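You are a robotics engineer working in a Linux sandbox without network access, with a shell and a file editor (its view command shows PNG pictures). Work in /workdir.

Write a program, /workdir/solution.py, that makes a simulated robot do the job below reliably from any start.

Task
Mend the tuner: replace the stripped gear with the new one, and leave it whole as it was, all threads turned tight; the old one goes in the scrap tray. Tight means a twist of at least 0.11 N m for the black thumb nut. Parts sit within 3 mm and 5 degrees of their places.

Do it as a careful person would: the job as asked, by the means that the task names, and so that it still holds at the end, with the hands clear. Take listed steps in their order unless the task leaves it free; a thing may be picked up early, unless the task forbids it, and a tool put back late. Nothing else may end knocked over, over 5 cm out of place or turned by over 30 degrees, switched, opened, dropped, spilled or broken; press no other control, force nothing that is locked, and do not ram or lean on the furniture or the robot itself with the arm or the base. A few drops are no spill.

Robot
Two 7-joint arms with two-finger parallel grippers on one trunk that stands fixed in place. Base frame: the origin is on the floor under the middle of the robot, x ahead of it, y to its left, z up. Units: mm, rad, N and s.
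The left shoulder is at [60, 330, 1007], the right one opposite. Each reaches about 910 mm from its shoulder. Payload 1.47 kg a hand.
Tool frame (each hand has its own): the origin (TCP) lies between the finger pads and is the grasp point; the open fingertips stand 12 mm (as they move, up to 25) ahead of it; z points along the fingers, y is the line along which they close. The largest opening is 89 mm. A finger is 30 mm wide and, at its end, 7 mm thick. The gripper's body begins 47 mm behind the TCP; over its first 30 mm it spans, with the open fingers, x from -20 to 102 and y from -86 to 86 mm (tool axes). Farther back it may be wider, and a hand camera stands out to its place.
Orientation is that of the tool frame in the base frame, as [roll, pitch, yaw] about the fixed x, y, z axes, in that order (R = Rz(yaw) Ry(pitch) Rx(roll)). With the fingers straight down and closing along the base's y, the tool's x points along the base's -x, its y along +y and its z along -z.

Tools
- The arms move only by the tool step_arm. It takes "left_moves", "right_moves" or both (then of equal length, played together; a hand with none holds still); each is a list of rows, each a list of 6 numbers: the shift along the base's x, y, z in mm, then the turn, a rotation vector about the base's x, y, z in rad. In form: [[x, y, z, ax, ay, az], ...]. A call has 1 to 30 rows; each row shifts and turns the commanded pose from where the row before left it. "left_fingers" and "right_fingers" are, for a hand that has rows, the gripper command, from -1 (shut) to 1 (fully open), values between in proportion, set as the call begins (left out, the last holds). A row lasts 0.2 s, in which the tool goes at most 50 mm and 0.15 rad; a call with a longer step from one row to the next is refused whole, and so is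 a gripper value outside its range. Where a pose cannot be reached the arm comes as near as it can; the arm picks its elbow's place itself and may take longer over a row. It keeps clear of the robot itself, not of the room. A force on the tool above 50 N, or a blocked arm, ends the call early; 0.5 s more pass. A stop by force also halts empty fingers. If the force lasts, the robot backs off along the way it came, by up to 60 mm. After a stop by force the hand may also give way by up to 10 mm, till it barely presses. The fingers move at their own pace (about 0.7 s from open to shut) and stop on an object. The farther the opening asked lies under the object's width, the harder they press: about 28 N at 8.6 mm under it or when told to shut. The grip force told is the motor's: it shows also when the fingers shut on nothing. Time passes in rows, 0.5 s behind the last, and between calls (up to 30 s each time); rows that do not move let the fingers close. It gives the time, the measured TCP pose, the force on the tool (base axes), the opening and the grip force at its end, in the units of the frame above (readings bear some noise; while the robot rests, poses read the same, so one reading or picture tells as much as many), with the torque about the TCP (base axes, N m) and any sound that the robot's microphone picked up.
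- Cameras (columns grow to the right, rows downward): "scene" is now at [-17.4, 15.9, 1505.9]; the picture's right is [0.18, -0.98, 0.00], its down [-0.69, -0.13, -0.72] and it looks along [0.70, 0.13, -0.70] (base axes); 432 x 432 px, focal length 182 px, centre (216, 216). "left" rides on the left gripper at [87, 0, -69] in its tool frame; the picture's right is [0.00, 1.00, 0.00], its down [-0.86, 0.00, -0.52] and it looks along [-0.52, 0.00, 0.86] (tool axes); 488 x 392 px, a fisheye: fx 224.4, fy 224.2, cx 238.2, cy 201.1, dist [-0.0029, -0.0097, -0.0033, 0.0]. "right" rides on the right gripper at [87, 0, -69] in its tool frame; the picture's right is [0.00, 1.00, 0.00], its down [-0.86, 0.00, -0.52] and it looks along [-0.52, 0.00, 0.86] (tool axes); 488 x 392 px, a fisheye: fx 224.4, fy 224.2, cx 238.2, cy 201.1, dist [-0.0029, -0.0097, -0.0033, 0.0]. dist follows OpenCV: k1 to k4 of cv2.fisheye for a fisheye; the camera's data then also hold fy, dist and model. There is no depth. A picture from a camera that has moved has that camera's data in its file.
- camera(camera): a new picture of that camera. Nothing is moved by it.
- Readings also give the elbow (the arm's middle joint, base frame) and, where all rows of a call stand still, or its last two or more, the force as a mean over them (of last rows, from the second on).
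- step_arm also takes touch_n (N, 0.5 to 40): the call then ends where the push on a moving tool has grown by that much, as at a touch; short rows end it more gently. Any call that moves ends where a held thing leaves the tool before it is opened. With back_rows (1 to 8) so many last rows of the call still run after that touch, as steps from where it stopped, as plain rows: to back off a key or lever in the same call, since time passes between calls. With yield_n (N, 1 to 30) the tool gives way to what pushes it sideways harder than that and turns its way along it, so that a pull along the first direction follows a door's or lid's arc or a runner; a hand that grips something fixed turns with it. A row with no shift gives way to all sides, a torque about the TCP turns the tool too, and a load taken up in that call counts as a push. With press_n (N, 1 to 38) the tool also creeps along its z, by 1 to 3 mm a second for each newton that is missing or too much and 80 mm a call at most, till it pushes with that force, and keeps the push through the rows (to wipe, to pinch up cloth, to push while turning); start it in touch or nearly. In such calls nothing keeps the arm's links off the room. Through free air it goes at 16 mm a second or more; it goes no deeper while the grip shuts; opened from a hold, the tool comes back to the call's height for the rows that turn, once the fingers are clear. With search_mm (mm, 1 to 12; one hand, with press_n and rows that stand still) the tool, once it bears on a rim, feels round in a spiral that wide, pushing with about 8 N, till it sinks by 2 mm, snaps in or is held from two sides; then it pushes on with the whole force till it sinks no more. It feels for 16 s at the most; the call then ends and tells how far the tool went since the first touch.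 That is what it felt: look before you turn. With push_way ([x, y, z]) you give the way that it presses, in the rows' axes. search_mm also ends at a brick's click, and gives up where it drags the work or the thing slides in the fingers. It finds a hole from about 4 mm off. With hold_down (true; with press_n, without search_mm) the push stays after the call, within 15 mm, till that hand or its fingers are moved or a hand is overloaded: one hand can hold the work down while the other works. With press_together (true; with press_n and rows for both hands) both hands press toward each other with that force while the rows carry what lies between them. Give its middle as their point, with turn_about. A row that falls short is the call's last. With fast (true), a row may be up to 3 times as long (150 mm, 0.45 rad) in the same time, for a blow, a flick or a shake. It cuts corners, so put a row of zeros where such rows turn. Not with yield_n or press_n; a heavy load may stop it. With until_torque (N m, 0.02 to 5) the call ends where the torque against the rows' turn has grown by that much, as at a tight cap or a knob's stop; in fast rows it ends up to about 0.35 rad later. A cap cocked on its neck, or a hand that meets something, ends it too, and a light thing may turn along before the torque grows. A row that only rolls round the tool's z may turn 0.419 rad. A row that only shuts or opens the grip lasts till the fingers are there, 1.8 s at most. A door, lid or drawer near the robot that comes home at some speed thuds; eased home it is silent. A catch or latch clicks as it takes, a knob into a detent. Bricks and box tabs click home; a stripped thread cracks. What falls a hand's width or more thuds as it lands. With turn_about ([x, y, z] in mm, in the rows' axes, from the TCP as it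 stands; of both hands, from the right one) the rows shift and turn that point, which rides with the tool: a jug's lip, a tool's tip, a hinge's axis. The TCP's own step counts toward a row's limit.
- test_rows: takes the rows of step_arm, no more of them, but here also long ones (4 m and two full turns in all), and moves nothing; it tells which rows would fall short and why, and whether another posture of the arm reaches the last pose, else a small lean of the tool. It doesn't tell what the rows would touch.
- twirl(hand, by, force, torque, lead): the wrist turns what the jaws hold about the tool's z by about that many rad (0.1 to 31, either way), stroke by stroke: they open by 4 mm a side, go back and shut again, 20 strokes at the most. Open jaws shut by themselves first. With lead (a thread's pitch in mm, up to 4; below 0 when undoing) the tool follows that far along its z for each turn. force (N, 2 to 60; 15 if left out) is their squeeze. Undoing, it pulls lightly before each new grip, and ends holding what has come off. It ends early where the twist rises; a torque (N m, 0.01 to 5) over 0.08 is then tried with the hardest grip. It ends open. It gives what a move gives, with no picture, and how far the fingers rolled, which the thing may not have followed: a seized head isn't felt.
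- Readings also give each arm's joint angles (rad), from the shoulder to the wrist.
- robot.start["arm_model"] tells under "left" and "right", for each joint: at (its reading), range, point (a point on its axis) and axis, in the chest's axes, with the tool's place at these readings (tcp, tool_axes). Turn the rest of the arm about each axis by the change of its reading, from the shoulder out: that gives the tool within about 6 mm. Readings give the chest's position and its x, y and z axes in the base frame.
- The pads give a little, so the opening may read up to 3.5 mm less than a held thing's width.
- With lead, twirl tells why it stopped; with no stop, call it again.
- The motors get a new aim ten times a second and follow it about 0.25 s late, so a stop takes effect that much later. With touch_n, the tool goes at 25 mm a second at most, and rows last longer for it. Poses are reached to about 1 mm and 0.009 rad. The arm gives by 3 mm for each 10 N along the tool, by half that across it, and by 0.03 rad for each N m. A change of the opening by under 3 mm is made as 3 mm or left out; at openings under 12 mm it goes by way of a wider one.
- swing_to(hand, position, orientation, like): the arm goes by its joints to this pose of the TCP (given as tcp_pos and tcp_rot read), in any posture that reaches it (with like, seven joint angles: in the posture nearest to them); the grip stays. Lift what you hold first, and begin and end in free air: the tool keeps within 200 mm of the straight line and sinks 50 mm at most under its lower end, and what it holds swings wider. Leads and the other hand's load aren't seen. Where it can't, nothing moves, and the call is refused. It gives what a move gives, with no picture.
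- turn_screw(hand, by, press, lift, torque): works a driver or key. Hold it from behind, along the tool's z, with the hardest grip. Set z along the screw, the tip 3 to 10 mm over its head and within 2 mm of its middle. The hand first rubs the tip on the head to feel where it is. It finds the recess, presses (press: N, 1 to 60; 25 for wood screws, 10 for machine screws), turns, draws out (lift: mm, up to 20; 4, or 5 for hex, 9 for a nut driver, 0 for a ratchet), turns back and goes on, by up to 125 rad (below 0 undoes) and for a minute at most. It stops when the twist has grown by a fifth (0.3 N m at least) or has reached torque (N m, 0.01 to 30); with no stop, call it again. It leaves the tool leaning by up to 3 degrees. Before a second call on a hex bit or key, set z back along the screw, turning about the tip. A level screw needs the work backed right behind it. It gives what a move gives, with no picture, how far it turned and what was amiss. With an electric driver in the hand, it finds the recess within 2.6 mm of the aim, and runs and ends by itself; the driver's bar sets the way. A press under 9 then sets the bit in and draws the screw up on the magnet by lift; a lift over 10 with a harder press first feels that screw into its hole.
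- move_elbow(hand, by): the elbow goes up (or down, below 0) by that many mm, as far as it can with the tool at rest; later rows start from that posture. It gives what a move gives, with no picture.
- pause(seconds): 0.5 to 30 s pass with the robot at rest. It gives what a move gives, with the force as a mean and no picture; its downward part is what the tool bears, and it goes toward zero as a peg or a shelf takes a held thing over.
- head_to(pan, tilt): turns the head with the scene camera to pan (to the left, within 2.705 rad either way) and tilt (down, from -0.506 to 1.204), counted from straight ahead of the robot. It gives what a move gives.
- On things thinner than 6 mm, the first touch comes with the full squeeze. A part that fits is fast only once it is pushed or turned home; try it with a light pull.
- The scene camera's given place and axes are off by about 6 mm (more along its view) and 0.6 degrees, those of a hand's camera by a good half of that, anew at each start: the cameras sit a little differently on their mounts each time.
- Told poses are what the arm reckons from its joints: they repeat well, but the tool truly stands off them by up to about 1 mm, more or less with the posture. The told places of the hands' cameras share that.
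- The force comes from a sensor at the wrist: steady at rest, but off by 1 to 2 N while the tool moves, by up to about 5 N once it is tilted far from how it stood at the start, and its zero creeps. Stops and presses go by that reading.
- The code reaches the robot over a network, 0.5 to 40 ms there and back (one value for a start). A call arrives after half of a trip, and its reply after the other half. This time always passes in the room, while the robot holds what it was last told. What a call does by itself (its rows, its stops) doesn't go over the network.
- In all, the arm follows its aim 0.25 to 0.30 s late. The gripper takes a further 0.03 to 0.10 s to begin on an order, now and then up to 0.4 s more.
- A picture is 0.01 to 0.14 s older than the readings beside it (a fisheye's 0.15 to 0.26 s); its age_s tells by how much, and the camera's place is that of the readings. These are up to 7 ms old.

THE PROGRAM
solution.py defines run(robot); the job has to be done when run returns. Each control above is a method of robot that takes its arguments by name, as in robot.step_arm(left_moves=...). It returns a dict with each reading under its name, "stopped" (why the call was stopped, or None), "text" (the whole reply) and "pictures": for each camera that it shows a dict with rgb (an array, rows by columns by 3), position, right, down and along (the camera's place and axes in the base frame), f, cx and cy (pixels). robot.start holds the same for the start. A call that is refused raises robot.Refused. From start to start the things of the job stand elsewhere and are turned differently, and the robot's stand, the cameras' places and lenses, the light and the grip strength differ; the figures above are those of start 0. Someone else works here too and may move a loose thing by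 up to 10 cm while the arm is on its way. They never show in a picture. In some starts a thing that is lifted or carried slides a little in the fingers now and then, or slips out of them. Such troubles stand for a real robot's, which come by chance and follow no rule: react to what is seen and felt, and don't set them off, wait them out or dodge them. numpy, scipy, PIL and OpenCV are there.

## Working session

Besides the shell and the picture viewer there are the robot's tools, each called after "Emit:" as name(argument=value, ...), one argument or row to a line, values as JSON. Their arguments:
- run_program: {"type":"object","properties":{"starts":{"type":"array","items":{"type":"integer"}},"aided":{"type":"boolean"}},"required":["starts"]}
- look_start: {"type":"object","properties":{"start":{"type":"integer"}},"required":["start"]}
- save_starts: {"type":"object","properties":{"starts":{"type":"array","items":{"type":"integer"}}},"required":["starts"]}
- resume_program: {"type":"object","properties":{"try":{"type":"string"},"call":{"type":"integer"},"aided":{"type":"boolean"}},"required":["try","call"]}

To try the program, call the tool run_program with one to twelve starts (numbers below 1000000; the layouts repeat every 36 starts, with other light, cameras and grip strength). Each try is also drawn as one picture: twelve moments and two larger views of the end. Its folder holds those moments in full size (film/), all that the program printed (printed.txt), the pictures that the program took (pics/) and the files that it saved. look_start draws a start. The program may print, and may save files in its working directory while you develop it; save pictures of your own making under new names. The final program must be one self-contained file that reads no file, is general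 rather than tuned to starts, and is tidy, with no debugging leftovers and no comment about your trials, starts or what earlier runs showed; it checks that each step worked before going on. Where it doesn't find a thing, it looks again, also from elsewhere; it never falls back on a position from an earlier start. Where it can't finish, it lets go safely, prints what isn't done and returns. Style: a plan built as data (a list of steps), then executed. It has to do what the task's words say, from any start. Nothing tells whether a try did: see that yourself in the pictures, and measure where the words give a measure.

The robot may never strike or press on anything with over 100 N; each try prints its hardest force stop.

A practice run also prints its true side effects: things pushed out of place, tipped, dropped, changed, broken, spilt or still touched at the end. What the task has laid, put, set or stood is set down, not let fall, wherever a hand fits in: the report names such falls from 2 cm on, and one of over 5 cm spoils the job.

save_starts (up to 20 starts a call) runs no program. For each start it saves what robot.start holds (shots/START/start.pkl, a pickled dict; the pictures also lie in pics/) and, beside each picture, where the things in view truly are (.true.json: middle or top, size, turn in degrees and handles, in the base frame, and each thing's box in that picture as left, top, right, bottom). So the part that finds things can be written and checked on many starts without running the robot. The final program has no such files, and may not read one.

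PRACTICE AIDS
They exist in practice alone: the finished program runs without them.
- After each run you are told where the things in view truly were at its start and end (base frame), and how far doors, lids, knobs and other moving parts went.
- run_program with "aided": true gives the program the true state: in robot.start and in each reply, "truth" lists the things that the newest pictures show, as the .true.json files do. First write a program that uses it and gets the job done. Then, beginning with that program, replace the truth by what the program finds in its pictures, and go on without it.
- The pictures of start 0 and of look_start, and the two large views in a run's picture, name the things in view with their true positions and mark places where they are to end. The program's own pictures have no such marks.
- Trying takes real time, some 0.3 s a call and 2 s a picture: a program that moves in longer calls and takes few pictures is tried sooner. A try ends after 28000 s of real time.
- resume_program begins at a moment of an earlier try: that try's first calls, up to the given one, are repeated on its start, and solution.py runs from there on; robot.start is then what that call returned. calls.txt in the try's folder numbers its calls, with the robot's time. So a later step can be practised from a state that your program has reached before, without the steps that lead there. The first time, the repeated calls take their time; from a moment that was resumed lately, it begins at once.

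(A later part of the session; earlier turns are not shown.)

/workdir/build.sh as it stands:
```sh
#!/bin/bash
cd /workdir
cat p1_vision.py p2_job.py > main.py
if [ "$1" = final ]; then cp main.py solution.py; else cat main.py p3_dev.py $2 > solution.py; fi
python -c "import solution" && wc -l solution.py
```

```bash
cd /workdir && wc -l p1_vision.py p2_job.py p3_dev.py build.sh && cat p2_job.py | sed -n 1,420p
```

```text
  561 p1_vision.py
  989 p2_job.py
  103 p3_dev.py
    5 build.sh
 1658 total


# ---------------------------------------------------------------- an arm

class Hand:
    """One arm. It keeps track of the commanded pose, since rows count from that one."""

    def __init__(self, robot, name):
        self.robot, self.name = robot, name
        self.side = 1 if name == "left" else -1
        self.shoulder = np.array([60.0, 330.0 * self.side, 1007.0])
        self.home = HOME * [1, self.side, 1]
        self.mount = np.zeros(7)
        self.reply = robot.start
        self.adopt_measured_pose()

    def reading(self, key):
        return np.array(self.reply[f"{self.name}_{key}"])

    @property
    def position(self):
        return self.reading("tcp_pos")

    @property
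    def turn(self):
        return Rot.from_euler("xyz", self.reading("tcp_rot"))

    @property
    def opening(self):
        return float(self.reading("opening"))

    @property
    def lies_level(self):
        return self.lean > LOW_LEAN - 0.1

    def measured_angles(self):
        yaw, lean, _ = (self.turn * attitude(0).inv()).as_euler("ZYX")
        rough = self.bearing(self.position) + self.side * (PI + self.reading("joint angles")[6])
        return rough + wrap(yaw - rough), lean

    def adopt_measured_pose(self):
        self.aim, self.aim_turn = self.position, self.turn
        self.yaw, self.lean = self.measured_angles()

    def bearing(self, point):
        return np.arctan2(*(point - self.shoulder)[1::-1])

    def yaw_range(self, point):
        return sorted(self.bearing(point) + self.side * roll for roll in WRIST_ROLL)

    def yaws_like(self, yaw, period, point):
        low, high = self.yaw_range(point)
        return list(np.arange(low + (yaw - low) % period, high, period))

    def yaw_near(self, yaw, point):
        middle = self.facing_back(point)
        return np.clip(middle + wrap(yaw - middle), *self.yaw_range(point))

    def facing_back(self, point):
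        """The yaw at which the camera is on the far side of the fingers."""
        return self.bearing(point) + self.side * PI

    def reaches(self, point, yaw=0.0, lean=0.0):
        return np.linalg.norm(point - WRIST_BEHIND * attitude(yaw, lean).apply(UP) - self.shoulder) < WRIST_REACH

    def lean_to_reach(self, point, yaw):
        """The least lean at which the hand gets to the point, or None."""
        leans = np.arange(17 if abs(yaw - self.facing_back(point)) < 0.8 else 1) * 0.05
        return next((lean for lean in leans if self.reaches(point, yaw, lean)), None)

    def pulled_in(self, point):
        """The nearest point toward the shoulder that the upright hand gets to."""
        steps = (point - back * heading(self.bearing(point)) for back in range(0, 600, 5))
        return next(filter(self.reaches, steps))

    def step(self, rows, opening=None, **options):
        """Plays the rows; tells whether they ran to their end."""
        options[f"{self.name}_moves"] = np.array(rows, float).tolist()
        if opening is not None:
            options[f"{self.name}_fingers"] = 2 * opening / WIDE - 1
        self.reply = self.robot.step_arm(**options)
        stopped = self.reply["stopped"]
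        if stopped or "press_n" in options:
            self.adopt_measured_pose()
        require("left the tool" not in (stopped or ""), "the part slipped out of the fingers")
        return not stopped

    def move(self, point, yaw=None, lean=0.0, opening=None, stride=40.0, **options):
        """A straight move, stride mm a row at most; tells whether it ran to its end."""
        yaw = self.yaw if yaw is None else yaw
        shift, turn = point - self.aim, self.aim_turn
        count = int(max(np.linalg.norm(shift) / stride, (abs(yaw - self.yaw) + abs(lean - self.lean)) / 0.13)) + 1
        rows = []
        for share in np.arange(1, count + 1) / count:
            before, turn = turn, attitude(self.yaw + share * (yaw - self.yaw), self.lean + share * (lean - self.lean))
            rows.append(np.r_[shift / count, (turn * before.inv()).as_rotvec()])
        rows += [np.zeros(6)] * 2
        if not all(self.step(rows[k:k + 30], opening, **options) for k in range(0, len(rows), 30)):
            return False
        if np.linalg.norm(self.position - point) > 4:
            self.adopt_measured_pose()
            return False
        self.aim = (point + self.position) / 2
        self.aim_turn = Rot.from_rotvec((self.turn * turn.inv()).as_rotvec() / 2) * turn
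        self.yaw, self.lean = yaw, lean
        return True

    def go(self, point, yaw=None, lean=0.0, opening=None, stride=40.0):
        require(self.move(point, yaw, lean, opening, stride), "the hand did not get where it was sent")

    def lower(self, z, stride, touch):
        """Goes down to z or until it touches something; tells whether it did."""
        return not self.move(level(self.aim, z), self.yaw, self.lean, stride=stride, touch_n=touch)

    def roll(self, by, rise=0.0, rate=0.4, **options):
        """Rolls the upright hand by rate rad a row at most; tells whether it ran to its end."""
        count = int(abs(by) / rate) + 1
        for first in range(0, count, 30):
            rows = min(30, count - first)
            if not self.step([[0, 0, rise / count, 0, 0, by / count]] * rows, **options):
                return False
            self.aim = self.aim + rise * rows / count * UP
            self.aim_turn = posed(by * rows / count) * self.aim_turn
            self.yaw += by * rows / count
        return True

    def raise_elbow(self):
        """Swings to its home in a posture from which all joints have room."""
        turn = attitude(self.facing_back(self.home)).as_euler("xyz")
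        with contextlib.suppress(self.robot.Refused):
            self.reply = self.robot.swing_to(hand=self.name, position=self.home.tolist(), orientation=turn.tolist(), like=ELBOW_UP)
        self.adopt_measured_pose()

    def set_opening(self, opening):
        self.step([np.zeros(6)], opening)

    def holds(self, part):
        return part.width - 4.5 < self.opening < part.width + 1.5 and self.reading("grasp_force") > 8

    def look(self):
        return View(self.robot.camera(camera=self.name)["pictures"][self.name], self.mount, self.opening)


def tips_under(lean):
    """How far the lowest corner of the fingertips lies under the TCP."""
    return FINGER_AHEAD * np.cos(lean) + FINGER_WIDTH / 2 * abs(np.sin(lean))


def grip_offset(part, tilt, lean, shift):
    """The part's middle in the tool frame, when the fingertips are just clear of what it lies on."""
    low_corner = shift * np.sin(lean) + FINGER_WIDTH / 2 * abs(np.sin(lean))
    depth = (part.under(tilt) - low_corner) / np.cos(lean) - TIP_GAP * np.cos(lean)
    return np.array([shift, 0, FINGER_AHEAD - min(depth, 8)])


def viewpoint(point, yaw, aside):
    return point + STAND_OFF * heading(yaw) + aside * heading(yaw + PI / 2)


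def intrusion(points, opening):
    """How far these points, given in the tool frame, stand inside the gripper."""
    x, y, z = points.T
    past_pads = abs(y) - opening / 2
    fingers = np.interp(past_pads, [FINGER_THICKNESS + 3, 20, 50], [0, 35, 70])
    body = np.where((x > -50) & (x < 125) & (abs(y) < 75), 70, 1000)
    room = np.where((abs(x) < FINGER_WIDTH / 2 + 3) & (past_pads > -5) & (past_pads < 50), fingers, body)
    return np.maximum(FINGER_AHEAD - z - room, 0)


# ---------------------------------------------------------------- the job

@dataclass
class Grip:
    """A part in the fingers: its middle in the tool frame, and its tilt and twist against the upright hand."""
    part: Part
    offset: np.ndarray
    tilt: float = 0.0
    twist: float = 0.0
    true: bool = False      # held as it must be to go onto the stud


class Job:
    def __init__(self, robot):
        self.robot = robot
        self.hands = [Hand(robot, "left"), Hand(robot, "right")]
        self.hand = None
        self.searches = 0
        self.stud = None        # its foot, at the bench's height
        self.worm_yaw = None
        self.tray = None        # middle and yaw
        self.drill = np.zeros((0, 3))   # points of the bench under the drill
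        self.bare = np.zeros((0, 3))    # and points of bare bench, 10 mm apart
        self.survey = []
        self.last_seen = {}
        self.grip = None
        self.failed_grips = []  # place and yaw
        self.undone = 0.0       # the nut's turn from its seat
        self.unloaded = np.zeros(2)     # what the wrist reads as upward force and as twist when it bears nothing

    @property
    def bench(self):
        return self.stud[2]

    @property
    def button(self):
        """The point of the bench under the tuner's button."""
        return self.stud + posed(self.worm_yaw).apply([*BUTTON, 0])

    @property
    def work_yaw(self):
        """The yaw at which the fingers close along the worm, with the camera away from it if the wrist allows."""
        return min(self.hand.yaws_like(self.worm_yaw, PI, self.stud), key=lambda yaw: abs(wrap(yaw - self.worm_yaw)))

    @property
    def gear_shift(self):
        """Where along the tool's x a gear is held so that the fingers clear the worm."""
        return -4.5 * np.sign(np.cos(self.work_yaw - self.worm_yaw))

    # ---- moving about and looking

    def carry_height(self, lean=0.0):
        return self.bench + CARRY + 20 * abs(lean)

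    def rise(self, more=0.0):
        """Goes up to the carrying height; a level hand first backs out."""
        hand = self.hand
        height = self.carry_height(hand.lean) + more
        if hand.aim[2] > height - 2:
            return
        if hand.lies_level:
            hand.move(hand.aim - 55 * hand.turn.apply(UP), hand.yaw, hand.lean, stride=10)
        if not hand.move(level(hand.aim, height), hand.yaw, hand.lean, stride=15):
            hand.go(hand.pulled_in(level(hand.aim, height)), stride=15)

    def travel(self, point, yaw, lean=0.0, opening=None):
        """Up, and across to a place over the point."""
        self.rise()
        self.hand.go(level(point, max(point[2], self.carry_height(lean))), yaw, lean, opening)

    def go_home(self):
        hand = self.hand
        self.rise(60 * hand.lies_level)
        hand.move(hand.pulled_in(level(hand.aim, self.bench + 170)))
        hand.move(hand.home, hand.facing_back(hand.home))

    def straighten_arm(self):
        """Some ways leave the arm twisted, with a joint near its end."""
        if self.hand.lies_level or (abs(self.hand.reading("joint angles")[[0, 2, 4]]) > [1.3, 1.8, 1.6]).any():
            self.go_home()
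            self.hand.raise_elbow()

    def hits_drill(self, place, yaw):
        along, across = along_across(self.drill, place, yaw)
        return ((along > -120) & (along < 45) & (abs(across) < np.interp(along, [-90, -40], [55, 95]))).any()

    def viewing_yaw(self, point):
        """A yaw at which the hand has room to look at the point and sees much bench, which keeps the exposure right."""
        hand = self.hand

        def cost(yaw):
            places = [viewpoint(level(point, self.bench + CARRY), yaw, aside) for aside in (-40, 40)]
            bench = (apart(self.bare, point + 100 * heading(yaw)) < 120).sum() / 450
            return sum(5 * self.hits_drill(place, yaw) + apart(place, hand.pulled_in(place)) / 40 for place in places) \
                - bench + 0.08 * abs(yaw - hand.yaw) + 0.08 * abs(yaw - hand.facing_back(point))

        return min(np.linspace(*hand.yaw_range(point), 23)[1:-1], key=cost)

    def look_down_at(self, point, yaw, height=CARRY, aside=0.0):
        hand = self.hand
        place = viewpoint(level(point, self.bench + height), yaw, aside)
        while self.hits_drill(place, yaw):
            place += 5 * heading(np.arctan2(*(place - self.drill.mean(0))[1::-1]))
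        lean = hand.lean_to_reach(place + 20 * UP, yaw)
        if lean is None or lean > 0.5:
            place, lean = hand.pulled_in(place), 0.0
        self.rise()
        hand.move(level(place, max(place[2], self.carry_height(lean))), yaw, lean, None if self.grip else WIDE)
        require(not hand.reply["stopped"], "the hand met something on its way")
        return hand.look()

    def look_under_button(self, point):
        away = point - self.button + 20 * heading(self.worm_yaw - PI / 2)
        sides = np.arctan2(away[1], away[0]) + np.array([-0.55, 0.55])
        places = [point + 110 * heading(side) for side in sides]
        return [self.look_down_at(place, self.hand.yaw_near(side + PI, place)) for side, place in zip(sides, places)]

    def look_from_two_sides(self, point):
        if apart(point, self.button) < BUTTON_RADIUS + 22:
            return self.look_under_button(point)
        yaw = self.viewing_yaw(point)
        side = np.sign((self.hand.aim - point) @ heading(yaw + PI / 2)) or 1
        return [self.look_down_at(point, yaw, CARRY, aside) for aside in (40 * side, -40 * side)]

    def looks_around(self, point):
        """Pictures from many sides, for a thing that is not where it was."""
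        for centre in (point, self.stud):
            for swing in (0.0, 2.1, -2.1):
                yield self.look_down_at(centre, self.hand.facing_back(centre) + swing, 190)
            yield from self.look_under_button(self.button)
        for turn in np.arange(4) * PI / 2:
            centre = self.stud + 130 * heading(self.worm_yaw + turn)
            yield self.look_down_at(centre, self.hand.facing_back(centre), 150)

    def heights(self, points, views):
        """How high things stand over the bench at a grid of points."""
        heights = np.where(np.any([view.bare(points) for view in views], axis=0), 0.0, UNKNOWN_HEIGHT)
        if self.tray:
            inset = tray_inset(points, self.tray)
            heights = np.where((inset > 0) & (heights > 0), np.where(inset > 7, TRAY_FLOOR, TRAY_RIM), heights)
        tuner = tuner_heights(*along_across(points, self.stud, self.worm_yaw))
        heights = np.where(tuner > 0, tuner, heights)
        if len(self.drill):
            heights[spatial.KDTree(self.drill).query(points, distance_upper_bound=20)[0] < 20] = 200
        return heights

    def free_spot(self, room, lane=0.0):
        """A spot of bare bench near the tuner, the room round it, and a yaw along which a lane beside it is as free.

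        The lane is for a leaning hand. It runs aslant of the arm, which keeps the wrist bent.
        """
        hand = self.hand
        points = lattice(self.stud, 240, 2.0)
        taken = ndimage.binary_opening(self.heights(points, self.survey) > 0, iterations=2)
        for part, place in self.last_seen.items():
            if not (self.grip and self.grip.part is part):
                taken |= apart(points, place) < part.width / 2 + 5
        clear = ndimage.distance_transform_edt(np.pad(~taken, 1))[1:-1, 1:-1] * 2.0
        spots = []
        for yaw in hand.facing_back(self.stud) + np.array([-1.3, -0.9, 0.9, 1.3]):
            free = np.min([ndimage.shift(clear, -heading(yaw)[:2] * far / 2, order=1) for far in np.linspace(0, lane, 4)], axis=0)
            worth = 10 * np.minimum(free, room) * (apart(points, hand.shoulder) < 650 - 0.6 * lane) - apart(points, self.stud)
            best = np.unravel_index(np.argmax(worth), worth.shape)
            spots.append((worth[best], points[best], free[best], yaw))
        _, spot, free, yaw = max(spots, key=lambda found: found[0])
        require(free > 25, "there is no free spot on the bench")
        return spot, free, yaw

    def measure_tuner(self):
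        """Looks straight down at the plate, which has some play in its block."""
        self.travel(self.stud + (CAMERA[0] - 7) * heading(self.work_yaw), self.work_yaw)
        view = self.hand.look()
        stud, yaw, fit = match_plate(view, self.stud, self.worm_yaw)
        require(fit > 0.22, "the tuner does not sit in its block as it did")
        self.stud, self.worm_yaw = stud, yaw
        return view

    def find_tray(self):
        last = level(self.tray[0] if self.tray else self.stud, self.bench)
        yaw = self.hand.facing_back(last)
        for view in itertools.chain([self.look_down_at(last + 30 * heading(yaw), yaw, 110)], self.looks_around(last)):
            tray = find_tray([view], last)
            if tray:
                self.tray = tray
                return
        raise Trouble("the scrap tray is nowhere to be seen")

    def find(self, part):
        """The part's pose, and the two views that show it. The search widens from where it was last seen."""
        last = level(self.last_seen.get(part, self.stud), self.bench + part.height / 2)
        places, tried, farther, radius = [last], [], self.looks_around(last), 130
        found = []
        while len(tried) < 14 and all(self.is_doubtful(part, pose) for pose, _ in found):
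            near = [place for place in places if apart(place, last) < radius and all(apart(place, old) > 25 for old in tried)]
            if near:
                tried.append(near[0])
                views = self.look_from_two_sides(near[0])
                found += [(pose, views) for pose in self.poses_near(part, near[0], views)]
            else:
                views, radius = list(itertools.islice(farther, 1)), radius + 15
                if not views:
                    break
            places += [place for view in views for place in part_guesses(view, part, last)[:3] if self.may_lie_at(place)]
        require(found, f"the {part.name} is nowhere to be seen")
        pose, views = max(found, key=lambda seen: seen[0].fit - self.is_doubtful(part, seen[0]) * (1 + self.failures(seen[0].middle) / 10))
        self.last_seen[part] = pose.middle
        return pose, views

    def may_lie_at(self, place):
        return apart(place, self.hand.shoulder) < 880 and (apart(self.drill, place) > 10).all()

    def in_tray(self, middle):
        return bool(self.tray) and tray_inset(middle, self.tray) > 8 and middle[2] < self.bench + TRAY_RIM

    def poses_near(self, part, place, views):
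        poses = []
        for ordered in (views, views[::-1]):
            guesses = [guess for guess in part_guesses(ordered[0], part, place, 150) if apart(guess, place) < 50]
            poses += [find_part(ordered, part, guess) for guess in guesses[:3]
                      if all(apart(guess, pose.middle) > 5 for pose in poses)]
        return [pose for pose in poses if pose.fit > part.least_fit and not self.is_something_else(part, pose)]

    def is_doubtful(self, part, pose):
        """The edges of the block can pass for a dark part that leans on it."""
        return part is not NEW_GEAR and pose.tilt != 0 and pose.fit < 0.7 and apart(pose.middle, self.stud) < 90

    def is_something_else(self, part, pose):
        """Whether what was taken for the part is the black worm, rests on nothing, or lay there all along."""
        if pose.middle[2] < self.bench + part.under(pose.tilt) - 4:
            return True
        if self.in_tray(pose.middle):
            return False
        if apart(pose.middle, self.stud) < 90:
            return part is NUT and np.linalg.norm(pose.middle - self.stud - 20 * heading(self.worm_yaw) - 45 * UP) < 7
        place = level(pose.middle, self.bench + part.height / 2)
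        old = any(apart(spot, place) < 12 for view in self.survey for spot in part_guesses(view, part, place, 110))
        return pose.middle[2] > self.bench + 40 or (old and (pose.tilt or part is not NEW_GEAR))

    # ---- picking up and setting down

    def failures(self, middle, yaw=0.0, within=PI):
        """How often a grip at this place has failed, at about this yaw."""
        return sum(apart(place, middle) < 5 and abs(wrap(yaw - other, PI)) < within for place, other in self.failed_grips)

    def obstacles(self, part, middle, views):
        """Points on top of the things round a part."""
        points = lattice(level(middle, self.bench), 140, 2.0)
        heights, off = self.heights(points, views), apart(points, middle)
        counts = np.where(heights == UNKNOWN_HEIGHT, (off > part.width / 2 + 3) & (off < 50), heights > 0)
        return points[counts] + heights[counts, None] * UP
```

```bash
cd /workdir && sed -n 420,720p p2_job.py
```

```text
    def choose_grip(self, part, pose, views):
        """Yaw, lean and shift along the tool's x of the grip that best clears all else, and if it is a true one."""
        hand = self.hand
        obstacles = self.obstacles(part, pose.middle, views) - pose.middle
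        true_shift = self.gear_shift if part.toothed else 0.0
        grips = []
        for yaw in hand.yaws_like(pose.yaw, PI if pose.tilt else 2 * PI / TEETH, pose.middle):
            lean = hand.lean_to_reach(level(pose.middle, self.carry_height(0.3)), yaw)
            if lean is None:
                continue
            for shift in [-9.0] if lean else [true_shift, 9.0, -9.0]:
                square = not part.toothed or abs(wrap(yaw - pose.yaw, PI / 2)) < 0.01
                true = square and shift == true_shift and not lean and not pose.tilt
                points = attitude(yaw, lean).inv().apply(obstacles) + grip_offset(part, pose.tilt, lean, shift)
                clash = np.sqrt(np.minimum(intrusion(points, part.width + 14), 10).sum() / 20)
                cost = clash + 3 * (not true) + 4 * self.failures(pose.middle, yaw, 0.4) + 10 * lean
                grips.append((cost + 0.2 * abs(yaw - self.work_yaw), yaw, lean, shift, true))
        require(grips, f"the {part.name} is out of reach")
        return min(grips)[1:]

    def close_on(self, part, pose, yaw, lean, shift, look=True):
        """Comes at the part along the fingers and grips it."""
        hand = self.hand
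        turn, offset = attitude(yaw, lean), grip_offset(part, pose.tilt, lean, shift)
        place, back = pose.middle - turn.apply(offset), -turn.apply(UP)
        before = place + (part.under(pose.tilt) + 18 + 25 * lean) * back
        self.failed_grips.append((pose.middle, yaw))
        self.travel(before, yaw, lean, part.width + 14)
        require(hand.move(before, yaw, lean, stride=5, touch_n=8), "the fingers met something on their way down")
        if look and not pose.tilt:
            again = fit_flat([hand.look()], part, pose.middle)
            require(again.fit > 0.35 and apart(again.middle, pose.middle) < 4, f"the {part.name} has moved")
            place = again.middle - turn.apply(offset)
        hand.move(place, yaw, lean, stride=5, touch_n=4)
        require((hand.position - place) @ back < 2.5 + 2 * lean, f"the fingers met something beside the {part.name}")
        hand.set_opening(SHUT)
        require(hand.holds(part), f"the fingers missed the {part.name}")
        self.failed_grips.pop()
        self.grip = Grip(part, offset, pose.tilt * np.cos(pose.yaw - yaw) - lean)

    def take(self, part, pose, yaw, lean, shift, true=False, look=True):
        hand = self.hand
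        self.close_on(part, pose, yaw, lean, shift, look)
        if true:
            depth = hand.turn.inv().apply(pose.middle - hand.position)[2]
            self.grip.offset, self.grip.twist = self.seen_in_hand(hand.look(), depth)
            self.grip.true = True
        self.rise()

    def under_button(self, part, middle, margin):
        return apart(middle, self.button) < BUTTON_RADIUS + part.width / 2 + margin and middle[2] < self.bench + 20

    def draw_out(self, part, pose):
        """Draws a part out from under the button, with the hand nearly level and aslant of the arm."""
        hand = self.hand
        yaws = hand.facing_back(pose.middle) + np.outer([-1, 1], np.linspace(0.55, 1.45, 7)).ravel()
        yaw = min(yaws, key=lambda yaw: abs(wrap(yaw - self.worm_yaw + PI / 2)) + self.failures(pose.middle, yaw, 0.4))
        self.close_on(part, pose, yaw, LOW_LEAN, -12.0)
        ways = (far * heading(yaw) for far in itertools.count(0, 2))
        way = next(way for way in ways if not self.under_button(part, pose.middle + way, 12))
        hand.go(hand.aim + way + TIP_GAP * UP, yaw, LOW_LEAN, stride=6)
        self.release()
        self.straighten_arm()

    def dislodge(self, part, pose, views):
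        """With shut fingers, drags a hemmed-in part toward open room, or topples it if it stands on its edge."""
        hand = self.hand
        under, on_edge = part.under(pose.tilt), abs(pose.tilt) > 1
        walls = self.obstacles(part, pose.middle, views)
        walls = walls[walls[:, 2] > pose.middle[2] - under + 3]
        way = max(np.arange(24) * PI / 12,
                  key=lambda way: sum(apart(walls, pose.middle + far * heading(way)).min(initial=50) for far in (8, 16, 24)))
        stroke = 25 * heading(way + on_edge * wrap(pose.yaw - way, PI))
        place = pose.middle + 11 * heading(way) + (under + FINGER_AHEAD - 4) * UP - on_edge * 0.8 * stroke
        yaw = min(hand.yaws_like(way, PI, place), key=lambda yaw: abs(yaw - hand.yaw))
        self.travel(hand.pulled_in(level(place, self.carry_height())), yaw, opening=SHUT)
        if hand.move(place + 12 * UP, stride=5, touch_n=4):
            touched = hand.lower(place[2], 1, 3)
            if on_edge != touched:
                hand.move(hand.aim + stroke, stride=3, **({"press_n": 4} if touched else {"touch_n": 6}))
        self.rise()

    def seen_in_hand(self, view, depth):
        """Offset and twist of the part in the upright hand, if its middle is depth ahead of the TCP."""
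        hand, grip = self.hand, self.grip
        require(hand.holds(grip.part), f"the {grip.part.name} is no longer in the fingers")
        pose = fit_flat([view], grip.part, hand.position + hand.turn.apply(level(grip.offset, depth)))
        twist = wrap(pose.yaw - hand.measured_angles()[0], 2 * PI / TEETH) * grip.part.toothed
        return hand.turn.inv().apply(pose.middle - hand.position), twist

    def resting_place(self, spot, yaw, lean):
        """Where the TCP is when the held part, or a fingertip, rests on a surface at spot."""
        middle = attitude(yaw, lean).apply(self.grip.offset)
        return spot - level(middle, min(middle[2] - self.grip.part.under(self.grip.tilt + lean), -tips_under(lean)))

    def set_down(self, spot, yaw, lean):
        hand, part = self.hand, self.grip.part
        place = self.resting_place(spot, yaw, lean)
        self.travel(place, yaw, lean)
        hand.go(place + 32 * UP, yaw, lean, stride=15)
        touched = hand.lower(place[2] + 8, 5, 4) or hand.lower(place[2] - 7, 1, 2)
        require(hand.holds(part), f"the {part.name} is no longer in the fingers")
        require(touched and hand.position[2] < place[2] + 7, "the place for the part is not as it looked")
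        self.release()
        self.rise()

    def release(self):
        hand = self.hand
        if self.grip:
            self.last_seen[self.grip.part] = hand.position + hand.turn.apply(self.grip.offset)
        self.grip = None
        hand.set_opening(min(hand.opening + 12, WIDE))

    def lay_on_bench(self):
        """Sets the held part down on a free spot, leaning the hand if that is needed for it to fall flat."""
        tilt = wrap(self.grip.tilt + 0.3, PI) - 0.3
        if abs(tilt) < 0.7:
            return self.set_down(self.free_spot(38)[0], self.hand.yaw, 0.0)
        spot, _, yaw = self.free_spot(50, 80)
        self.set_down(spot, yaw, 0.8 if tilt < 0 else -0.5)

    def turn_over(self):
        """Stands the held part on its edge and tips it on over, each time from a grip by the fingers' corner."""
        part = self.grip.part
        spot, _, yaw = self.free_spot(50, 100)
        self.set_down(spot, yaw, 0.0)
        for on_edge, lean, shift, new_lean in ((False, 1.05, -12.0, -0.35), (True, 0.9, -9.0, 0.0)):
            pose, _ = self.find(part)
            if apart(pose.middle, spot) > 30 or (abs(pose.tilt) > 1) != on_edge:
                return
            self.take(part, pose, yaw + on_edge * wrap(pose.yaw - yaw, PI), lean, shift)
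            self.set_down(spot, yaw, new_lean)

    def pick_up(self, part):
        pose, views = self.find(part)
        if self.under_button(part, pose.middle, 1):
            self.draw_out(part, pose)
            pose, views = self.find(part)
        elif self.failures(pose.middle) and pose.middle[2] < self.bench + 25:
            self.dislodge(part, pose, views)
            pose, views = self.find(part)
        self.take(part, pose, *self.choose_grip(part, pose, views))

    def fetch(self, part):
        """Ends with the part in a true grip; one that lies badly or far off is first laid on a free spot."""
        for _ in range(4):
            if self.grip:
                self.lay_on_bench()
            self.pick_up(part)
            if self.grip.true:
                return
        raise Trouble(f"found no good grip on the {part.name}")

    # ---- work at the stud

    def feel_top(self, opening=11.0, doubt=4.0):
        """The height of what sits round the stud; the fingertips pass the stud itself unless they are shut."""
        hand = self.hand
        place = self.stud + self.gear_shift * heading(self.work_yaw) + (FINGER_AHEAD + 0.06 * opening) * UP
        self.travel(place + (NUT_CATCH + NUT.height + doubt) * UP, self.work_yaw, opening=opening)
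        hand.lower(place[2] + GEAR_SEAT + 3, 1.2, 3)
        top = hand.position[2] - place[2]
        self.rise()
        return top

    def lower_onto_stud(self, lowest, touch):
        """Lowers the held part over the stud; gives its bottom's height at a touch, or None."""
        hand, grip = self.hand, self.grip
        for _ in range(3):
            yaw = self.work_yaw - grip.twist
            self.travel(self.stud - attitude(yaw).apply(grip.offset), yaw)
            offset, twist = self.seen_in_hand(hand.look(), grip.offset[2])
            slid = apart(offset, grip.offset) > 1.2
            if offset[0] > grip.offset[0] + 1.2:    # a part that sinks in the fingers seems to move toward the camera
                offset = CAMERA + (offset - CAMERA) * (grip.offset - CAMERA)[0] / (offset - CAMERA)[0]
            share = 1.0 if slid else 0.5
            grip.offset, grip.twist = grip.offset + share * (offset - grip.offset), grip.twist + share * (twist - grip.twist)
            if not slid:
                break
        yaw = self.work_yaw - grip.twist
        seat = self.stud - attitude(yaw).apply(grip.offset) + grip.part.height / 2 * UP
        touched = not hand.move(seat + (STUD_TOP + 1) * UP, yaw, stride=1.5, touch_n=touch)
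        touched = touched or hand.lower(seat[2] + lowest, 0.7, touch)
        require(hand.holds(grip.part), f"the {grip.part.name} is no longer in the fingers")
        return self.held_bottom() if touched else None

    def held_bottom(self):
        return (self.hand.position + self.hand.turn.apply(self.grip.offset))[2] - self.grip.part.height / 2 - self.bench

    def feel_for_hole(self, press, search):
        self.hand.step([np.zeros(6)] * 10, press_n=press, search_mm=search)
        return self.held_bottom()

    def nut_bottom(self):
        """The height over the bench at which the turns so far have left the nut."""
        return NUT_SEAT + LEAD * np.clip(self.undone, 0, THREAD)

    def grip_nut(self, yaw):
        """A new grip on the nut on its stud, well clear of the gear, so that all twist goes into the nut."""
        hand = self.hand
        if hand.aim[2] > self.carry_height() - 2:
            self.travel(self.stud, yaw, opening=NUT.width + 12)
        else:
            hand.set_opening(NUT.width + 9)
            hand.roll(yaw - hand.yaw)
        place = self.stud + (max(self.nut_bottom() + TIP_GAP, NUT_SEAT + 3) + FINGER_AHEAD) * UP
        require(hand.move(place, yaw, stride=4, touch_n=6), "the fingers met something beside the nut")
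        self.unloaded += 0.5 * (np.array([hand.reading("ft_force")[2], hand.reading("moment")[2]]) - self.unloaded)
        hand.set_opening(SHUT)
        require(hand.holds(NUT), "the fingers missed the nut on the stud")

    def turn_nut(self, amount, rate, **options):
        """Turns the gripped nut along its thread, undoing if amount is above 0; tells whether nothing stopped it."""
        hand = self.hand
        way = int(np.sign(amount))
        first, last = hand.yaw_range(self.stud)[::way]
        while way * amount > 0.005:
            if way * (last - hand.yaw) < min(0.1, way * amount):
                self.grip_nut(first)
            by = way * min(way * amount, way * (last - hand.yaw))
            before = hand.yaw
            free = hand.roll(by, LEAD * by, rate, **options)
            self.undone += hand.yaw - before
            amount -= by
            if not free:
                return False
        return True

    def twist_after(self, turn):
        self.turn_nut(turn, 0.2)
        return abs(self.hand.reading("moment")[2] - self.unloaded[1])

    def break_nut_loose(self):
        """While the nut is tight the fingers slip over its flats, and each flat gives it a push."""
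        undone = self.undone
        for _ in range(30):
            self.turn_nut(2 * FLAT, 0.4)
            self.undone = undone
            if np.mean([self.twist_after(FLAT / 4) for _ in range(4)]) < 0.04:
                return
        raise Trouble("the nut is too tight for the fingers")

    def nut_lifts_free(self):
        """Lifts the gripped nut a little, and puts it back if the tuner hangs on."""
        hand = self.hand
        start, depth = hand.aim, hand.position[2] - self.bench - self.nut_bottom() - NUT.height / 2
        self.last_seen[NUT] = self.stud
        hand.go(start + 4 * UP, stride=1.5)
        hand.step([np.zeros(6)] * 5)
        if hand.reading("ft_force")[2] - self.unloaded[0] < -0.65 * TUNER_WEIGHT:
            hand.go(start, stride=1)
            return False
        self.grip, self.undone = Grip(NUT, np.array([0, 0, depth])), THREAD
        return True

    def nut_is_on_thread(self):
        """Looks and feels. A nut that is loose on the stud is lifted off, and turned over if it slid down."""
        view = self.measure_tuner()
        bottom = self.feel_top() - NUT.height
        pose = fit_flat([view], NUT, self.stud + (bottom + NUT.height / 2) * UP)
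        if bottom < NUT_SEAT - 4 or pose.fit < 0.55 or apart(pose.middle, self.stud) > 3:
            return False
        too_high = bottom - self.nut_bottom()
        if abs(too_high) < 2:
            return True
        self.undone = (bottom - NUT_SEAT) / LEAD
        self.grip_nut(self.work_yaw)
        if not self.nut_lifts_free():
            return True
        if too_high < 0:
            self.turn_over()
        return False

    def wind_up(self):
        """Turns on in small steps while the twist grows; tells whether the nut got tight."""
        twists = []
        while len(twists) < 45 and (len(twists) < 6 or max(twists) > 0.06):
            twists.append(self.twist_after(-0.025))
            if twists[-1] >= TIGHT:
                return True
        return len(twists) == 45 and np.sort(twists)[-3:].mean() >= TIGHT_ENOUGH

    # ---- the steps

    def find_tuner(self):
        shift = np.array([25.0, -35.0, -15.0]) * self.searches
        if self.searches:
            self.robot.head_to(pan=self.robot.start["head pan, tilt"][0] + 0.3 * (-1) ** self.searches, tilt=0.8)
        self.searches += 1
        for hand in self.hands:
            place = np.array([330.0, 210.0, 1170.0]) + shift
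            hand.go(place * [1, hand.side, 1], hand.side * 0.05, -0.4, WIDE)
        views = [hand.look() for hand in self.hands] + [View(self.robot.camera(camera="scene")["pictures"]["scene"])]
        ahead = np.array([550.0, 0.0, 0.0])
        ahead[2] = find_bench_height(views, ahead, np.arange(700, 980, 5.0))
        tray = find_tray(views, ahead)
        others = ([tray[0]] if tray else []) + [place for view in views[:2] for place in part_guesses(view, NEW_GEAR, ahead)[:1]]
        for guess in tuner_guesses(views, ahead)[:3]:
            near = [place for place in others if apart(place, guess) < 270]
            worker, idle = sorted(self.hands, key=lambda hand: max([apart(guess, hand.shoulder) + 60]
```

```bash
cd /workdir && sed -n 720,989p p2_job.py
```

```text
            worker, idle = sorted(self.hands, key=lambda hand: max([apart(guess, hand.shoulder) + 60]
                                                                   + [apart(place, hand.shoulder) for place in near]))
            if apart(guess, worker.shoulder) < 720 and self.inspect(guess, worker, idle):
                return
        raise Trouble("the tuner is nowhere to be seen")

    def inspect(self, guess, worker, idle):
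        """Whether a closer look shows the tuner at guess."""
        rest = np.array([290.0, 380.0 * idle.side, 1150.0])
        idle.go(rest, idle.bearing(rest) + idle.side * WRIST_ROLL[0])
        if worker is not self.hand:
            worker.raise_elbow()
        self.hand, self.stud = worker, guess
        yaw = worker.facing_back(guess)
        self.survey = [self.look_down_at(guess + 30 * heading(yaw), yaw, 210, aside) for aside in (40, -40)]
        bench = find_bench_height(self.survey, guess, guess[2] + np.arange(-90, 91, 3.0))
        fits = [match_tuner(view, level(guess, bench)) for view in self.survey]
        self.stud, self.worm_yaw, fit = max(fits, key=lambda found: found[2])
        return fit > 0.6 and apart(fits[0][0], fits[1][0]) < 12

    def survey_bench(self):
        hand = self.hand
        for roll, height in ((4.7, 170), (1.6, 170), (0.6, 115)):
            self.travel(hand.pulled_in(self.stud + height * UP), hand.bearing(self.stud) + hand.side * roll, opening=WIDE)
            self.survey.append(hand.look())
        hand.mount = calibrate(self.survey, self.stud, hand.mount, (24, 4))
        self.stud, self.worm_yaw, _ = max((match_tuner(view, self.stud) for view in self.survey[:2]), key=lambda found: found[2])
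        self.shift_bench(-self.survey[0].told.apply(hand.mount[:3])[2])
        self.tray = find_tray(self.survey, self.stud)
        self.drill = drill_base(self.survey, self.stud)
        points = lattice(self.stud, 400, 10)
        self.bare = points[np.any([view.bare(points) for view in self.survey], axis=0)]
        gears = [place for view in self.survey for place in part_guesses(view, NEW_GEAR, self.stud + 5 * UP)[:2]]
        if gears:
            self.last_seen[NEW_GEAR] = max(gears, key=lambda place: (apart(np.array(gears), place) < 10).sum())

    def shift_bench(self, rise):
        """The pictures cannot tell a higher bench from a lower camera: this moves both."""
        self.stud = self.stud + rise * UP
        self.hand.mount[:3] += self.survey[0].told.inv().apply(rise * UP)
        for view in self.survey:
            view.set_mount(self.hand.mount)

    def feel_height(self):
        self.shift_bench(self.feel_top(SHUT, 16) - NUT_SEAT - NUT.height)
        require(abs(self.feel_top(SHUT) - NUT_SEAT - NUT.height) < 1, "the fingertips did not meet the top of the nut")

    def calibrate_closely(self):
        hand = self.hand
        spot, room, _ = self.free_spot(66)
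        height = 28 if room > 62 else 55
        low, high = hand.yaw_range(spot)
        self.travel(spot, low, opening=WIDE)
        views = [hand.look()]
        require(hand.move(spot + height * UP, stride=10, touch_n=4), "the free spot was not free")
        for yaw in np.linspace(low, high, 4):
            hand.roll(yaw - hand.yaw)
            hand.go(spot + height * UP, yaw)
            views.append(hand.look())
        self.rise()
        hand.mount = calibrate(self.survey + views, (self.stud + spot) / 2, hand.mount, (4, 3))
        self.survey += views[:1]

    def unscrew_nut(self):
        hand = self.hand
        if self.grip:
            return
        self.measure_tuner()
        if self.undone >= THREAD and self.feel_top() < NUT_CATCH:
            return
        low, high = hand.yaw_range(self.stud)
        self.grip_nut(self.work_yaw)
        self.break_nut_loose()
        require(self.turn_nut(max(THREAD + 1.5 - (high - low) - self.undone, 0.01), 0.4), "the nut jams")
        for _ in range(8):
            self.grip_nut(low)
            require(self.turn_nut(high - low, 0.4), "the nut jams")
            if self.nut_lifts_free():
                return
        raise Trouble("the nut does not come off")

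    def nut_lies_aside(self):
        middle = self.find(NUT)[0].middle
        return middle[2] < self.bench + 7 and apart(middle, self.stud) > 45

    def park_nut(self):
        if not self.grip:
            if self.nut_lies_aside():
                return
            self.pick_up(NUT)
        self.lay_on_bench()

    def check_nut_parked(self):
        require(self.nut_lies_aside(), "the nut does not lie on the bench")

    def take_old_gear(self):
        if self.grip:
            return
        self.find_tray()
        self.measure_tuner()
        if OLD_GEAR in self.last_seen:
            top = self.feel_top()
            if top < GEAR_SEAT + 6:
                if not self.in_tray(self.last_seen[OLD_GEAR]):
                    self.pick_up(OLD_GEAR)
                return
        else:
            top = GEAR_SEAT + OLD_GEAR.height
        self.take_from_stud(OLD_GEAR, top)

    def take_from_stud(self, gear, top):
        pose = Pose(self.stud + (top - gear.height / 2) * UP, self.worm_yaw, 0.0, 1.0)
        self.last_seen[gear] = pose.middle
        self.take(gear, pose, self.work_yaw, 0.0, self.gear_shift, look=False)

    def scrap_old_gear(self):
        hand = self.hand
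        if not self.grip:
            return
        for _ in range(3):
            spot = level(self.tray[0], self.bench + TRAY_FLOOR)
            yaw = hand.facing_back(spot)
            lean = hand.lean_to_reach(level(spot, self.carry_height(0.3)), yaw)
            require(lean is not None, "the scrap tray is out of reach")
            self.travel(self.resting_place(spot, yaw, lean), yaw, lean)
            if tray_is_at(hand.look(), self.tray):
                return self.set_down(spot, yaw, lean)
            self.find_tray()
        raise Trouble("the scrap tray is not where it seems to be")

    def check_old_gear_scrapped(self):
        pose, views = self.find(OLD_GEAR)
        self.tray = find_tray(views, self.tray[0]) or self.tray
        require(self.in_tray(pose.middle), "the stripped gear is not in the tray")

    def take_new_gear(self):
        if not self.grip:
            self.measure_tuner()
            if apart(self.last_seen.get(NEW_GEAR, np.zeros(3)), self.stud) < 15:
                top = self.feel_top()
                if top > GEAR_SEAT + 6:
                    self.take_from_stud(NEW_GEAR, top)
        self.fetch(NEW_GEAR)

    def check_hub_is_up(self):
        hand = self.hand
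        view = hand.look()
        offset, _ = self.seen_in_hand(view, self.grip.offset[2])
        if hub_contrast(view, hand.position + hand.turn.apply(offset)) < 0.03:
            self.turn_over()
            raise Trouble("the new gear lay upside down, so it was turned over")

    def fit_new_gear(self):
        hand = self.hand
        bottom = self.lower_onto_stud(GEAR_SEAT - 2, 3)
        for twist in (0.0, 0.06, -0.12):
            if bottom is None or bottom < GEAR_SEAT + 1.5:
                break
            if twist:
                hand.go(hand.aim + 2 * UP, hand.yaw + twist)
            bottom = self.feel_for_hole(6, 3)
        self.release()

    def check_new_gear_seated(self):
        self.measure_tuner()
        require(abs(self.feel_top() - GEAR_SEAT - NEW_GEAR.height) < 1.5, "the new gear is not on its seat")

    def start_nut(self):
        hand = self.hand
        if not self.grip and apart(self.last_seen[NUT], self.stud) < 15 and self.nut_is_on_thread():
            return
        self.fetch(NUT)
        bottom = self.lower_onto_stud(NUT_SEAT + 2, 2)
        if bottom is None:
            self.turn_over()
            raise Trouble("the nut slid down the stud, so it was turned over")
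        if bottom > NUT_CATCH + 1.2:
            self.feel_for_hole(4, 2.5)
        self.undone = THREAD
        self.turn_nut(max(hand.yaw_range(self.stud)[0] - hand.yaw, -2.5), 0.4)
        self.release()
        require(self.nut_is_on_thread(), "the nut's thread did not catch")

    def tighten_nut(self):
        self.grip_nut(self.hand.yaw_range(self.stud)[1])
        self.turn_nut(min(3.5 - self.undone, -0.01), 0.4)
        while self.undone > -10:
            if not self.turn_nut(-10.1 - self.undone, 0.05, until_torque=0.05) and self.wind_up():
                return self.release()
        self.undone = THREAD
        raise Trouble("the nut turned without getting tight")

    def check_tuner_whole(self):
        self.measure_tuner()
        require(abs(self.feel_top() - NUT_SEAT - NUT.height) < 1.5, "the nut is not down on the gear")

    def clear_hands(self):
        self.go_home()
        self.hand.go(self.hand.home, opening=WIDE)

    # ---- when a step goes wrong

    def recover(self):
        """Gets the hand clear; it keeps hold only of a loose part."""
        if self.hand:
            self.hand.adopt_measured_pose()
            if not (self.grip and self.hand.holds(self.grip.part)):
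                self.release()
            self.straighten_arm()
            self.rise()

    def give_up(self):
        if self.grip:
            self.lay_on_bench()
        if self.hand:
            self.clear_hands()


# ---------------------------------------------------------------- the plan

@dataclass(frozen=True)
class Step:
    what: str
    actions: tuple          # each raises Trouble unless it worked
    tries: int


PLAN = [
    Step("find the tuner", (Job.find_tuner,), 4),
    Step("survey the bench", (Job.survey_bench,), 2),
    Step("feel the tuner's height", (Job.feel_height,), 2),
    Step("calibrate the hand's camera", (Job.calibrate_closely,), 2),
    Step("take the thumb nut off and lay it aside",
         (Job.unscrew_nut, Job.park_nut, Job.check_nut_parked), 8),
    Step("put the stripped gear in the scrap tray",
         (Job.straighten_arm, Job.take_old_gear, Job.scrap_old_gear, Job.check_old_gear_scrapped), 12),
    Step("seat the new gear",
         (Job.straighten_arm, Job.take_new_gear, Job.check_hub_is_up, Job.fit_new_gear, Job.check_new_gear_seated), 20),
    Step("screw the thumb nut on tight",
         (Job.straighten_arm, Job.start_nut, Job.tighten_nut, Job.check_tuner_whole), 20),
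    Step("take the hands away", (Job.clear_hands,), 2),
]


def attempt(job, what, actions):
    try:
        for action in actions:
            action(job)
    except Exception as trouble:
        print(f"{what}: {trouble}")
        return False
    return True


def carry_out(job, step):
    for _ in range(step.tries):
        if attempt(job, step.what, step.actions):
            return True
        attempt(job, "get the hand clear", (Job.recover,))
    return False


def run(robot):
    job = Job(robot)
    for number, step in enumerate(PLAN):
        if not carry_out(job, step):
            attempt(job, "let go", (Job.give_up,))
            print("Not done: " + "; ".join(left.what for left in PLAN[number:]))
            return
    print("The tuner is mended.")
```

```bash
cd /workdir && sed -n 1,110p p1_vision.py; cat build.sh; cat x5.py x2.py x7.py
```

```text
"""Mends the tuner: thumb nut off, stripped gear into the scrap tray, new gear on, nut on and tight.

Lengths are in mm and angles in rad, in the base frame. One hand does the work, guided by its own camera.
"""
import contextlib
import itertools
from dataclasses import dataclass

import cv2
import numpy as np
from scipy import ndimage, optimize, spatial
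from scipy.spatial.transform import Rotation as Rot

PI = np.pi
UP = np.array([0.0, 0.0, 1.0])

# Heights of the tuner in its block, and of the tray, over the bench.
PLATE_TOP, GEAR_SEAT, NUT_SEAT, NUT_CATCH, STUD_TOP = 37.0, 40.0, 50.0, 55.0, 57.0
TRAY_FLOOR, TRAY_RIM = 4.0, 22.0
TRAY_SIZE = np.array([90.0, 120.0])
TEETH, TOOTH_DEPTH, HOLE = 20, 2.0, 8.2
HUB_HEIGHT, HUB_RADIUS = 2.0, 9.2
HOLE_TO_TEETH = 0.035       # from the middle of a tooth gap to the normal of the square hole's side
LEAD = 0.8 / (2 * PI)       # the nut's travel per rad
THREAD = 6 * 2 * PI         # the nut's turn from first catch to seat
TIGHT, TIGHT_ENOUGH = 0.16, 0.125   # N m: the aim, and what will do where the fingers slip first
FLAT = 2 * PI / 12          # the nut's turn from one of its flats to the next
TUNER_WEIGHT = 1.4
BUTTON, BUTTON_RADIUS = (20, -63), 20   # from the stud: toward the worm and along it
UNKNOWN_HEIGHT = 30.0       # of whatever else is on the bench

# The gripper and the arm.
FINGER_AHEAD = 24.0
FINGER_WIDTH, FINGER_THICKNESS = 30.0, 7.0
WIDE, SHUT = 89.0, 0.0
CAMERA = np.array([87.0, 0.0, -69.0])       # in the tool frame
WRIST_BEHIND, WRIST_REACH = 247.0, 712.0
WRIST_ROLL = (0.55, 5.75)   # the hand's yaw, counted from the line from its shoulder
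HOME = np.array([360.0, 200.0, 1140.0])     # of the left hand; the right one's is opposite
ELBOW_UP = [0.0, -0.5, 0.2, 2.0, 0.0, 1.6, 0.0]     # joint angles at home
TIP_GAP = 1.5               # left between the fingertips and what lies under them
STAND_OFF = 65.0            # from a thing that is looked at to the TCP
LOW_LEAN = 1.3              # at which the fingers pass under the tuner's button
CARRY = 90.0                # TCP height over the bench at which a held part clears the stud


class Trouble(Exception):
    """A step did not go as it should."""


def require(condition, trouble):
    if not condition:
        raise Trouble(trouble)


# ---------------------------------------------------------------- geometry

def heading(yaw):
    return np.array([np.cos(yaw), np.sin(yaw), 0.0])


def level(point, z):
    return np.array([point[0], point[1], z], float)


def apart(a, b):
    """Level distance."""
    return np.linalg.norm((np.asarray(a) - b)[..., :2], axis=-1)


def wrap(angle, period=2 * PI):
    return (angle + period / 2) % period - period / 2


def along_across(points, origin, yaw):
    return (points - origin) @ heading(yaw), (points - origin) @ heading(yaw + PI / 2)


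def posed(yaw, lean=0.0):
    """A turn by lean about the y axis and then by yaw about the vertical."""
    return Rot.from_euler("ZY", [yaw, lean])


def attitude(yaw, lean=0.0):
    """The tool pointing down, its camera behind the yaw's heading; lean swings the fingers to that side."""
    return posed(yaw, lean + PI)


def lattice(centre, half, pitch):
    """A level square of points; the first index runs along x."""
    steps = np.arange(-round(half / pitch), round(half / pitch) + 1) * pitch
    return centre + steps[:, None, None] * heading(0) + steps[None, :, None] * heading(PI / 2)


def ramp(values, low, high):
    return np.clip((values - low) / (high - low), 0, 1)


def blur(image, sigma):
    return cv2.GaussianBlur(np.asarray(image, np.float32), (0, 0), sigma)


def ring_mean(values, inner, outer, pitch):
    off = apart(lattice(np.zeros(3), outer, pitch), np.zeros(3))
    kernel = ((off >= inner) & (off <= outer)).astype(np.float32)
    return cv2.filter2D(np.asarray(values, np.float32), -1, kernel / kernel.sum(), borderType=cv2.BORDER_CONSTANT)


def peak(values):
    """Index of the greatest value, to a fraction of a step."""
#!/bin/bash
cd /workdir
cat p1_vision.py p2_job.py > main.py
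if [ "$1" = final ]; then cp main.py solution.py; else cat main.py p3_dev.py $2 > solution.py; fi
python -c "import solution" && wc -l solution.py

import random
_DROPS = {}
_step = Hand.step
def _step2(s, rows, opening=None, **o):
    j = _JOB[0]; rows = np.array(rows, float)
    if j and j.grip and not o and opening is None and np.abs(rows[:, :3].sum(0)).max() > 12 and rows[:, 2].sum() > -5 and _DROPS.get(j.grip.part, 0) < 3 and random.random() < 0.4:
        _DROPS[j.grip.part] = _DROPS.get(j.grip.part, 0) + 1
        moving = rows[np.abs(rows).sum(1) > 0]; share = random.uniform(0.3, 1.0); fine = np.repeat(moving / 2, 2, axis=0); k = max(int(share * len(fine)), 1)
        _step(s, fine[:k][:30]); _step(s, list(fine[k:k + 2]) + [np.zeros(6)] * 2, s.opening + 8); s.adopt_measured_pose(); s.set_opening(SHUT)
        _log("STOP DROP left the tool (" + str(s.position.tolist()) + ")")
        raise Trouble("DROPPED " + j.grip.part.name)
    return _step(s, rows, opening, **o)
Hand.step = _step2

def _flip(part, key):
    def f(j):
        j.find(part)
        if _TR[key]["tilt"] > 170: return
        j.fetch(part); j.turn_over(); j.find(part)
        require(_TR[key]["tilt"] > 170, "SABOTAGE not flipped yet")
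    return f
PLAN[6:6] = [Step("SABOTAGE gear", (Job.straighten_arm, _flip(NEW_GEAR, "new")), 8), Step("SABOTAGE nut", (Job.straighten_arm, _flip(NUT, "nut")), 8)]

def _verify(j):
    h = j.hand
    def yaw():
        h.look(); return _TR["nut"]["yaw"] - _TR["tuner"]["yaw"]
    j.measure_tuner(); y0 = yaw()
    j.undone = 0.0; j.grip_nut(h.yaw_range(j.stud)[0] + 2.6)
    up = []
    while len(up) < 25 and (not up or up[-1] < 0.105): up.append(j.twist_after(-0.02))
    y1 = yaw()
    j.grip_nut(h.yaw)
    back = [j.twist_after(0.025) for _ in range(22)]
    y2 = yaw()
    print(f"VERIFY yaw {y0} -> {y1} at {up[-1]:.2f} ({len(up)} steps); undoing: max {max(back):.2f}, end {back[-1]:.2f}, yaw {y2}")
    _log("VERIFY", np.round(up, 2), np.round(back, 2))
    j.release(); j.rise()
PLAN.insert(8, Step("VERIFY", (_verify,), 1))
```

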